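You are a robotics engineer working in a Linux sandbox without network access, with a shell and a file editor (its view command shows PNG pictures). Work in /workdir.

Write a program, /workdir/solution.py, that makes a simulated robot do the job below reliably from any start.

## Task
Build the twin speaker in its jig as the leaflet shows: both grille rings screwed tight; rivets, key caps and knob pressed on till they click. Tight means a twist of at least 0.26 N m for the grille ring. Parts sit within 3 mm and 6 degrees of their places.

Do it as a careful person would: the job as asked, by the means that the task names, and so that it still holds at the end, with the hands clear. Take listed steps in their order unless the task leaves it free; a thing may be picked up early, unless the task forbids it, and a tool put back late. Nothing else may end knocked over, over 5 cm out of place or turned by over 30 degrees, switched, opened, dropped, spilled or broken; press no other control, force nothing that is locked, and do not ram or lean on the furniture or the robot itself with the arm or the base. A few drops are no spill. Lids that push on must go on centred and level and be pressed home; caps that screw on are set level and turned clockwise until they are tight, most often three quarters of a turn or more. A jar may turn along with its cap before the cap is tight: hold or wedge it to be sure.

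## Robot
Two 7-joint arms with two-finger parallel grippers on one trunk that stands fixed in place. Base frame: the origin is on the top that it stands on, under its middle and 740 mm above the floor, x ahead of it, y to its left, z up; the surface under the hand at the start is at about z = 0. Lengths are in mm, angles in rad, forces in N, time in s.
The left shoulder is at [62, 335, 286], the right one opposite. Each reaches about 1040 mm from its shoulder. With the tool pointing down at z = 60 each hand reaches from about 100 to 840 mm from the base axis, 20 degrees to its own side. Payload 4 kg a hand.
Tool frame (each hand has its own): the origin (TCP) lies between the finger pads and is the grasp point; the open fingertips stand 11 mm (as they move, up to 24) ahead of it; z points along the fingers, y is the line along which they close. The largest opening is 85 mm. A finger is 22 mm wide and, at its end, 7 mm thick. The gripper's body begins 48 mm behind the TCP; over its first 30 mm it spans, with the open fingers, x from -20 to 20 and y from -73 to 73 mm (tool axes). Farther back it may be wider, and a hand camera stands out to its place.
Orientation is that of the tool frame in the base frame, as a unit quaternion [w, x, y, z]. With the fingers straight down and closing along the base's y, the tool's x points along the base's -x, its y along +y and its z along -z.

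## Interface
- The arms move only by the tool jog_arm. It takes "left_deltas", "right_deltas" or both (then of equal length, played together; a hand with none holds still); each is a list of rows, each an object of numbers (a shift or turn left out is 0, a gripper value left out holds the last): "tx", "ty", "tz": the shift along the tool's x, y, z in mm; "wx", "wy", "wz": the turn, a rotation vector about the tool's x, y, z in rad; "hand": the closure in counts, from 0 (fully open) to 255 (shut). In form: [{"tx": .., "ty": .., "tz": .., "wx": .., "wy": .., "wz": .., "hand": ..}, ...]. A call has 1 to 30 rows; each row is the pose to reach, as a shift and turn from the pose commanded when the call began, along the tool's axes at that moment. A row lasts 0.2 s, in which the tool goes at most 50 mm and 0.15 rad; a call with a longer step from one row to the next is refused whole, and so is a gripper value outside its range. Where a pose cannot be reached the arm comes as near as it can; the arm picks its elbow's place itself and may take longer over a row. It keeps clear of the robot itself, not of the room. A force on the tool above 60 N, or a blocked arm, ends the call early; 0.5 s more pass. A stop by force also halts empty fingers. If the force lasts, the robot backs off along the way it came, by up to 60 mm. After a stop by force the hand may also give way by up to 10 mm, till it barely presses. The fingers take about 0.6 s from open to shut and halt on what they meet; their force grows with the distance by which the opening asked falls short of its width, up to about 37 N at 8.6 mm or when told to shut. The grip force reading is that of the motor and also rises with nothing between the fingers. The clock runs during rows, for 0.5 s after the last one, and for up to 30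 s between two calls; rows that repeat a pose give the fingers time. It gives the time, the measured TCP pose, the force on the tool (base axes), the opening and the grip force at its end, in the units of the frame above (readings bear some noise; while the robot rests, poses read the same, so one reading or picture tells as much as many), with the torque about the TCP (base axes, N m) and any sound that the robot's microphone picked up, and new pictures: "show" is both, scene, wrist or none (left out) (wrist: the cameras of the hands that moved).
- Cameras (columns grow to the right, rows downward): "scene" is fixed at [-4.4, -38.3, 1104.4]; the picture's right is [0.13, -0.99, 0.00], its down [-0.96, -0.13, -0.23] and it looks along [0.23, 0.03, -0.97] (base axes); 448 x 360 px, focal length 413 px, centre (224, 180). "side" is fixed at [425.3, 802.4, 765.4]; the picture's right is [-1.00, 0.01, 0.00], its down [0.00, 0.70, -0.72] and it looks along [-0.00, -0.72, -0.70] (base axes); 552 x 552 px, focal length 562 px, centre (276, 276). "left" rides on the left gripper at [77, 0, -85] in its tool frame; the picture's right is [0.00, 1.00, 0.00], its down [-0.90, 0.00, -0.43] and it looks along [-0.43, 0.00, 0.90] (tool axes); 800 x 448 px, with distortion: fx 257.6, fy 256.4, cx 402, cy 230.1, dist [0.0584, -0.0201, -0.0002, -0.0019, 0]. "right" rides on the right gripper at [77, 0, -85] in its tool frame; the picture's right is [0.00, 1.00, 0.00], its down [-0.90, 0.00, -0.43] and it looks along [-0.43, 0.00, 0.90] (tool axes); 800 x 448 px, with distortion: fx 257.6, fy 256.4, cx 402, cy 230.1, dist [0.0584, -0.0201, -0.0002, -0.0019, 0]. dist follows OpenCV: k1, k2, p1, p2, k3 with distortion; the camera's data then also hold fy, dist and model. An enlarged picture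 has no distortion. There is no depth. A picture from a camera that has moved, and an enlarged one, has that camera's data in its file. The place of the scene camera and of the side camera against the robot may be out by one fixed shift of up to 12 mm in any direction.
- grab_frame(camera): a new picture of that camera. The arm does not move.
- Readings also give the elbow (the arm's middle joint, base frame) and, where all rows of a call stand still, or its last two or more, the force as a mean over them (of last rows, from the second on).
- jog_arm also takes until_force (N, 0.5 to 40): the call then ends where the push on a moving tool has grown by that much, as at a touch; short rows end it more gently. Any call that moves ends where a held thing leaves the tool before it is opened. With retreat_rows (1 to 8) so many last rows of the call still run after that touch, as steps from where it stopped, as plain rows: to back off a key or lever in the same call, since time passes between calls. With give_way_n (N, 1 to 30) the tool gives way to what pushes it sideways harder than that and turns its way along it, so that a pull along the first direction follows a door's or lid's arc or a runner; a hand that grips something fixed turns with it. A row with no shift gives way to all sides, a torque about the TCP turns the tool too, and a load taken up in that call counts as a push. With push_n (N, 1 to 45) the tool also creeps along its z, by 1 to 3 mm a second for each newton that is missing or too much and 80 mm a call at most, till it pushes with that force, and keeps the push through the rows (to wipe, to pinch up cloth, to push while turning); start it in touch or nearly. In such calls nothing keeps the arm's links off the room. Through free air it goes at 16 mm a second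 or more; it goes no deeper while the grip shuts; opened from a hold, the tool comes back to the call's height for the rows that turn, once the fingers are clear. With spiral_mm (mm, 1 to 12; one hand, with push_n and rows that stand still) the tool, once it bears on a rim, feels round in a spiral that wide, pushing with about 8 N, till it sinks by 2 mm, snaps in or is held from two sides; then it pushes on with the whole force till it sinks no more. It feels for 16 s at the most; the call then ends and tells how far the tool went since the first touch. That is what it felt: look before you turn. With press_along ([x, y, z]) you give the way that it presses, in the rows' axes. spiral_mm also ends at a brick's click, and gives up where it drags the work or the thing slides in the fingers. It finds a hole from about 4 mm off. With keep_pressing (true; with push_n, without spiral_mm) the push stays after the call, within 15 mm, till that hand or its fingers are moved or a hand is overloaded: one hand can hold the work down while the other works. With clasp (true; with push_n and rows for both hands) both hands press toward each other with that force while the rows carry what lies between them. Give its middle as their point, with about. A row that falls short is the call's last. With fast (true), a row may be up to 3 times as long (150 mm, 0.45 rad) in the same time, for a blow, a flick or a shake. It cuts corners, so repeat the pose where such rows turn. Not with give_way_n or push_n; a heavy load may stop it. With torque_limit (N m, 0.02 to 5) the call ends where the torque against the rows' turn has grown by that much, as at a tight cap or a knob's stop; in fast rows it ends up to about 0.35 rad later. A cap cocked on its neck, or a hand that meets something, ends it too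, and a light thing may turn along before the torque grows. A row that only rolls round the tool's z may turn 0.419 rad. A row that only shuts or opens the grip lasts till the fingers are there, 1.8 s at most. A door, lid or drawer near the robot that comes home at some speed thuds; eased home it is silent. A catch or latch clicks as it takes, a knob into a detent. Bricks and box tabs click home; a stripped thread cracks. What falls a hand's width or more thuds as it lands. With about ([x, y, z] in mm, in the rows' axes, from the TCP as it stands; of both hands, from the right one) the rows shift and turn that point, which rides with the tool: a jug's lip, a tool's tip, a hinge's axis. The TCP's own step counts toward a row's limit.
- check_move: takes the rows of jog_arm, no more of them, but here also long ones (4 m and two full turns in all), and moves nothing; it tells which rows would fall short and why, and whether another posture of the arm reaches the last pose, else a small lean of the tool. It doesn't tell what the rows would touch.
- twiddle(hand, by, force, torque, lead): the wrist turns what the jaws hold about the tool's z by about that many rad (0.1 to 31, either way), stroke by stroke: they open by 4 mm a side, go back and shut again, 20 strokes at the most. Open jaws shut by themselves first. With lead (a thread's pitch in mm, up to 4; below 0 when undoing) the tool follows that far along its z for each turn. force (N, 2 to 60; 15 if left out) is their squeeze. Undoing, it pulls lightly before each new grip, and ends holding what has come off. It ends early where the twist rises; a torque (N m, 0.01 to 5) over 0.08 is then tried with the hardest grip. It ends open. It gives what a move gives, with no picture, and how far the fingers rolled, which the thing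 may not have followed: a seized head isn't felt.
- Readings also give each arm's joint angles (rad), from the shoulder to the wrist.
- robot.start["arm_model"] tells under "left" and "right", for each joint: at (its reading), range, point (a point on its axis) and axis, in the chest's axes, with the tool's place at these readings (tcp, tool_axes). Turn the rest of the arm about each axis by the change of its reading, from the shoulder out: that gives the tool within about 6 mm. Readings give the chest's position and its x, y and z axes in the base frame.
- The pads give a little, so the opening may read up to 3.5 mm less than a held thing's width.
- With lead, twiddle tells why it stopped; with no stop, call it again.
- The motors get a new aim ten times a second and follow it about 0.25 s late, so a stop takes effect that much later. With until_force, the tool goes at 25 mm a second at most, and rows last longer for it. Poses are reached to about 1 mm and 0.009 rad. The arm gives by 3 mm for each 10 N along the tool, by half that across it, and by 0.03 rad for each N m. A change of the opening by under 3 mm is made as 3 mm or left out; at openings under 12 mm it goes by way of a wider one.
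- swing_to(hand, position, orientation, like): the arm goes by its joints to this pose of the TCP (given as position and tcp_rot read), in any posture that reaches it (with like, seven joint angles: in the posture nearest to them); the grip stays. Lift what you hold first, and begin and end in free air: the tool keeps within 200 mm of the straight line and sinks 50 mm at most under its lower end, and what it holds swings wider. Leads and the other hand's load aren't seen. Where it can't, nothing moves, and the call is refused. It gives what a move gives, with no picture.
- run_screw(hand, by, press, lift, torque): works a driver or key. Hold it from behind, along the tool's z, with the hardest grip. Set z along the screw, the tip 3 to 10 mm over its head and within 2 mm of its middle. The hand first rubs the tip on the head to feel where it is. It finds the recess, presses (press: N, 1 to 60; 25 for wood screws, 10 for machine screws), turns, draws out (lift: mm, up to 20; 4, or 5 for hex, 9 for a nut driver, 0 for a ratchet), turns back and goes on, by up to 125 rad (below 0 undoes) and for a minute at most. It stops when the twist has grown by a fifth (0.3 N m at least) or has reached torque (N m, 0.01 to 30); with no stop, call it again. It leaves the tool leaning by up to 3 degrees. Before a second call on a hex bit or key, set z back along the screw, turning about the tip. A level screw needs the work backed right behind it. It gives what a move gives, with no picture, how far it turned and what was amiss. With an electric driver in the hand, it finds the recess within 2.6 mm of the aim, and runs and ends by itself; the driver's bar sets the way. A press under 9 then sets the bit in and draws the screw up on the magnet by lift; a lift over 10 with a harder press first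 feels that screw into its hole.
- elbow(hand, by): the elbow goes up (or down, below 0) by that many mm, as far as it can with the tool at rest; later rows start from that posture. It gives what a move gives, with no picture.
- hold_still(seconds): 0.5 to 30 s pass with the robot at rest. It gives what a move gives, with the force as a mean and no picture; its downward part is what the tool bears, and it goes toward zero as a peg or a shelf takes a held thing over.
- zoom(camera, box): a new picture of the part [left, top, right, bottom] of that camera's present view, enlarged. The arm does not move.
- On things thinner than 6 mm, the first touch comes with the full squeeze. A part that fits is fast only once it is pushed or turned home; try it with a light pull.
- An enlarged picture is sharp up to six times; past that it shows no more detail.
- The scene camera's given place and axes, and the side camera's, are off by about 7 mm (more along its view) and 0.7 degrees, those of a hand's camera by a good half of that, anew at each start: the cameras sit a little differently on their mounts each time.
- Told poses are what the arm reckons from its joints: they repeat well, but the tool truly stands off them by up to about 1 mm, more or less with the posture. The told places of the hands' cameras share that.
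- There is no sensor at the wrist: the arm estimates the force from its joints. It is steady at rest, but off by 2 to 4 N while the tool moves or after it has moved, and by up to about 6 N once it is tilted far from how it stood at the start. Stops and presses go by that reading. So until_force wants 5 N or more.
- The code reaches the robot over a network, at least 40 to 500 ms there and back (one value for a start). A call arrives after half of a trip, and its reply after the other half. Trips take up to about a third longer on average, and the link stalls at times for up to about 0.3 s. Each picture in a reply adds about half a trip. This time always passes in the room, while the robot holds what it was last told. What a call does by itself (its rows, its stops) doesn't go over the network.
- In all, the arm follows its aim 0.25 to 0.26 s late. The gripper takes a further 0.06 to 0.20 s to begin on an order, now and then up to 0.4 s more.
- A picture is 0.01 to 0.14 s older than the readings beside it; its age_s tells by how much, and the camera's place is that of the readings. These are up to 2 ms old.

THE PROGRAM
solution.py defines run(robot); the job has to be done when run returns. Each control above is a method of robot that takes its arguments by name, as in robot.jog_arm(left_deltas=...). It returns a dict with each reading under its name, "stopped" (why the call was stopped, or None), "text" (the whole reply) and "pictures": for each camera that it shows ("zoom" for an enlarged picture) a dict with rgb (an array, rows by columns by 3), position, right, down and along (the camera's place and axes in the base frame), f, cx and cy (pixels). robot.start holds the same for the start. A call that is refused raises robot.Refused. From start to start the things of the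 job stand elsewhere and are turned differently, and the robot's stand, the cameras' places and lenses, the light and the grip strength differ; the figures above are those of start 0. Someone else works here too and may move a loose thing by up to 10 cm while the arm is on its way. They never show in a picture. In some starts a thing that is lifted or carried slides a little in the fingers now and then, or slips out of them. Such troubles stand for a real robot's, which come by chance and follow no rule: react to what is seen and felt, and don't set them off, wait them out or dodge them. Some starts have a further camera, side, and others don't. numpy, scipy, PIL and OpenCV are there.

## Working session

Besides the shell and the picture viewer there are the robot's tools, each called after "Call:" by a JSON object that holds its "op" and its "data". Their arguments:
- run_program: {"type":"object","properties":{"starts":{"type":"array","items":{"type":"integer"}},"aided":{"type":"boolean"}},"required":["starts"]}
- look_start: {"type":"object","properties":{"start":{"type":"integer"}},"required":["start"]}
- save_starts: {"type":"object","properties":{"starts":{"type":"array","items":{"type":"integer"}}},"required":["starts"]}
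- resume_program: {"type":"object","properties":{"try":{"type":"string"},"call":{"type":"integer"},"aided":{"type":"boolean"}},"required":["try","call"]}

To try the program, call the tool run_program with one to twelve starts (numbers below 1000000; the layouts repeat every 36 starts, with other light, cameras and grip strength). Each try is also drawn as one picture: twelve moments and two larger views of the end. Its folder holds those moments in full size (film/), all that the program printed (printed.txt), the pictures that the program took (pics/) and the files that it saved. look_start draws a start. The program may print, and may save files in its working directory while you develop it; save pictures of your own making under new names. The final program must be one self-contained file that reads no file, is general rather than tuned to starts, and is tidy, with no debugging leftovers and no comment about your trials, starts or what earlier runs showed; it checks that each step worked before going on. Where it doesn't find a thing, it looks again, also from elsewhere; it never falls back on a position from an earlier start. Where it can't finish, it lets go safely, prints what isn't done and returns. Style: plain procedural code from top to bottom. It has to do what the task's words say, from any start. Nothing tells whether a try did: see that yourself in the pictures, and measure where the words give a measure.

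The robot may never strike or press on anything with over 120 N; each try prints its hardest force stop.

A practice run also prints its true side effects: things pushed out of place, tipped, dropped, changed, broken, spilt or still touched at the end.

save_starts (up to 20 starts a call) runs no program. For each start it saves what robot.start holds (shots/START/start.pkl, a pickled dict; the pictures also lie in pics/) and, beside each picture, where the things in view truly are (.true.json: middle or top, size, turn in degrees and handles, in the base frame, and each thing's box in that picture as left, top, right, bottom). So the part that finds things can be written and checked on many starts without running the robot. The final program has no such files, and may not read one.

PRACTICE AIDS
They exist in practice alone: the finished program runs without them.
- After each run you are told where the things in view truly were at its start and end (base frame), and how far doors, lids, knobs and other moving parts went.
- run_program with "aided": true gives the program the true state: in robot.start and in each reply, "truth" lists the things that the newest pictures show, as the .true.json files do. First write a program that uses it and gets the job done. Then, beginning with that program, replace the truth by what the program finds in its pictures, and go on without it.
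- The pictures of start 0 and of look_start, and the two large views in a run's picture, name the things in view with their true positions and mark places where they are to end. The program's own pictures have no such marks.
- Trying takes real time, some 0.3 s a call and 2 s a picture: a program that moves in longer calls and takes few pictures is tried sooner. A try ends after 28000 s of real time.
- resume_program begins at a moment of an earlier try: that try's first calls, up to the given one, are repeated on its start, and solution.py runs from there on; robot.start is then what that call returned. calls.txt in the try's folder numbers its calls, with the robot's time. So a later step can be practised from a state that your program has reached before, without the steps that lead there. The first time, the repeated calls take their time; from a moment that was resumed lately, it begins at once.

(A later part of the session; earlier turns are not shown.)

View /workdir/v/a.png

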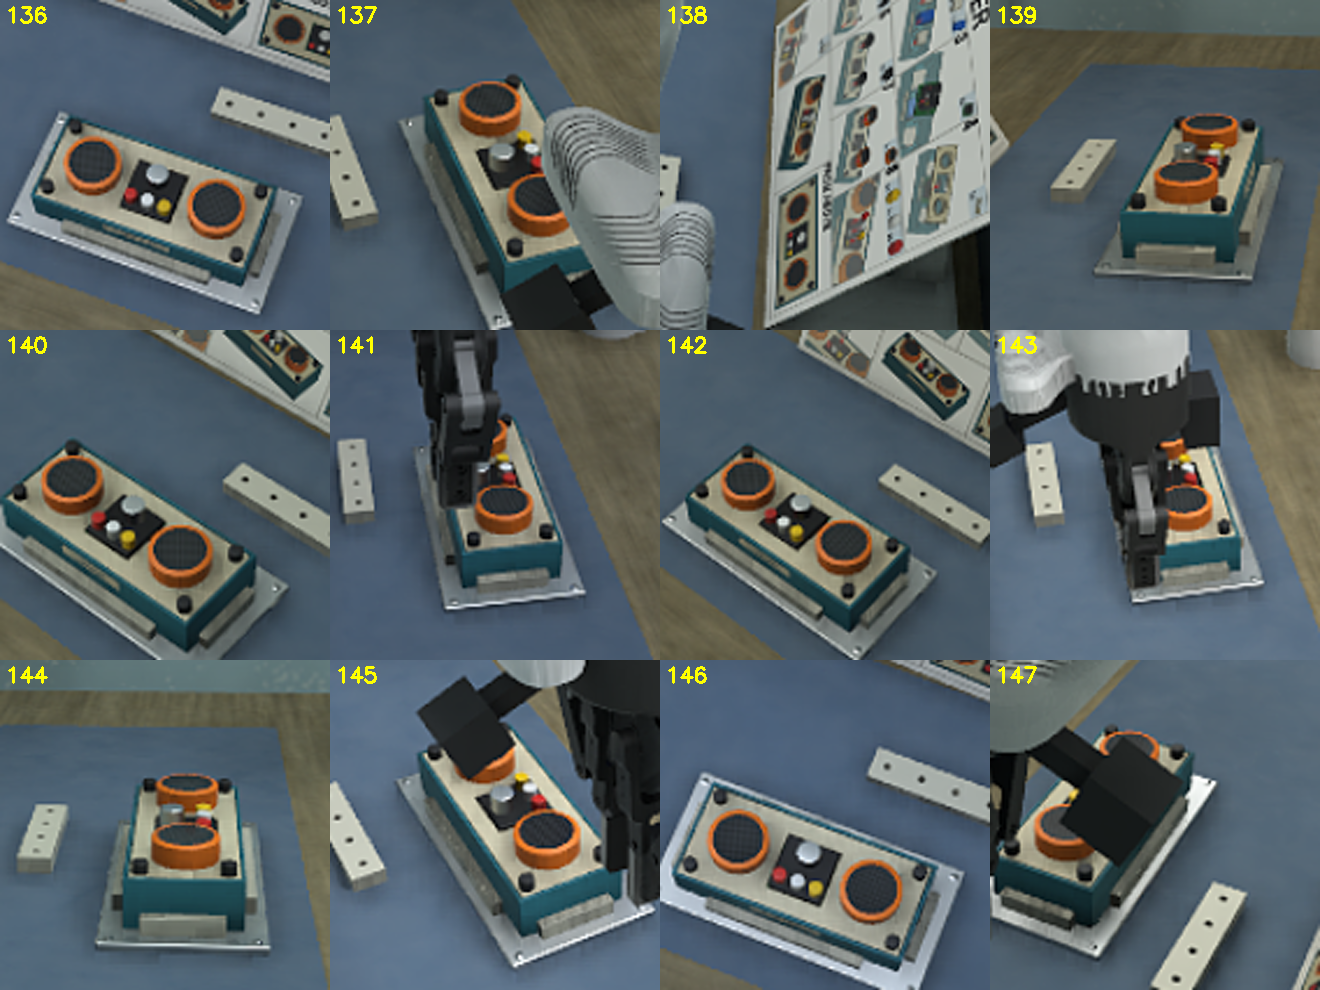

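```bash
cd /workdir; python3 - <<'E'
import glob,cv2,numpy as np
tiles=[]
for n in (138,141,143,147):
    im=cv2.imread(f'runs/039_start{n}/film.png')[600:]
    im=im.copy(); cv2.putText(im,str(n),(5,22),0,0.7,(0,255,255),2); tiles.append(im)
cv2.imwrite('v/a.png',np.vstack(tiles))
E
```

```text
(no output)
```

View /workdir/v/a.png

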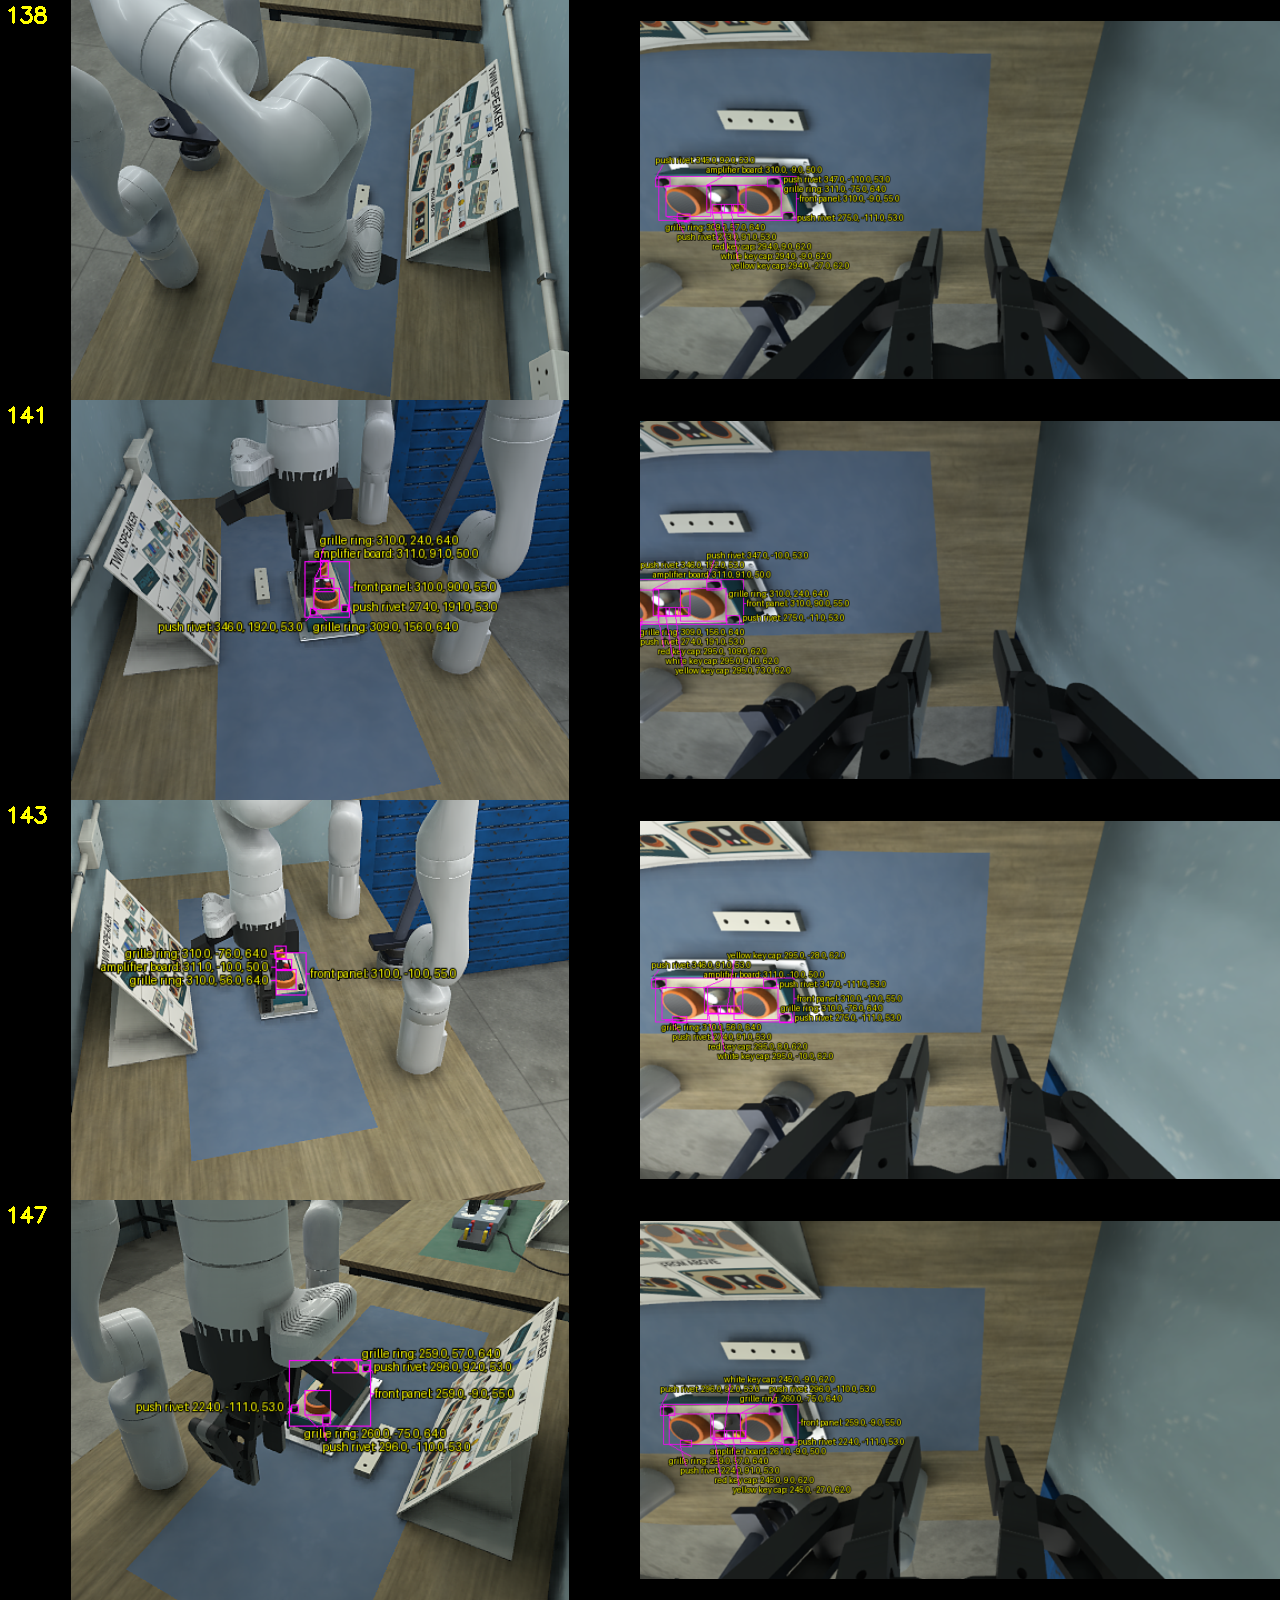

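```bash
cd /workdir; md5sum solution.py runs/039_start147/solution.py; for r in 037 038; do echo $r $(grep -l LOST runs/${r}_*/log.txt | wc -l) $(cat runs/${r}_*/log.txt | grep -c 'heard: thud'); done; cat runs/039_*/printed.txt | sort | uniq -c
```

```text
1bc5bf7b4154fffdd2aa35d5d555eedf  solution.py
1bc5bf7b4154fffdd2aa35d5d555eedf  runs/039_start147/solution.py
037 5 1
038 3 0
     12 The speaker is built.
```

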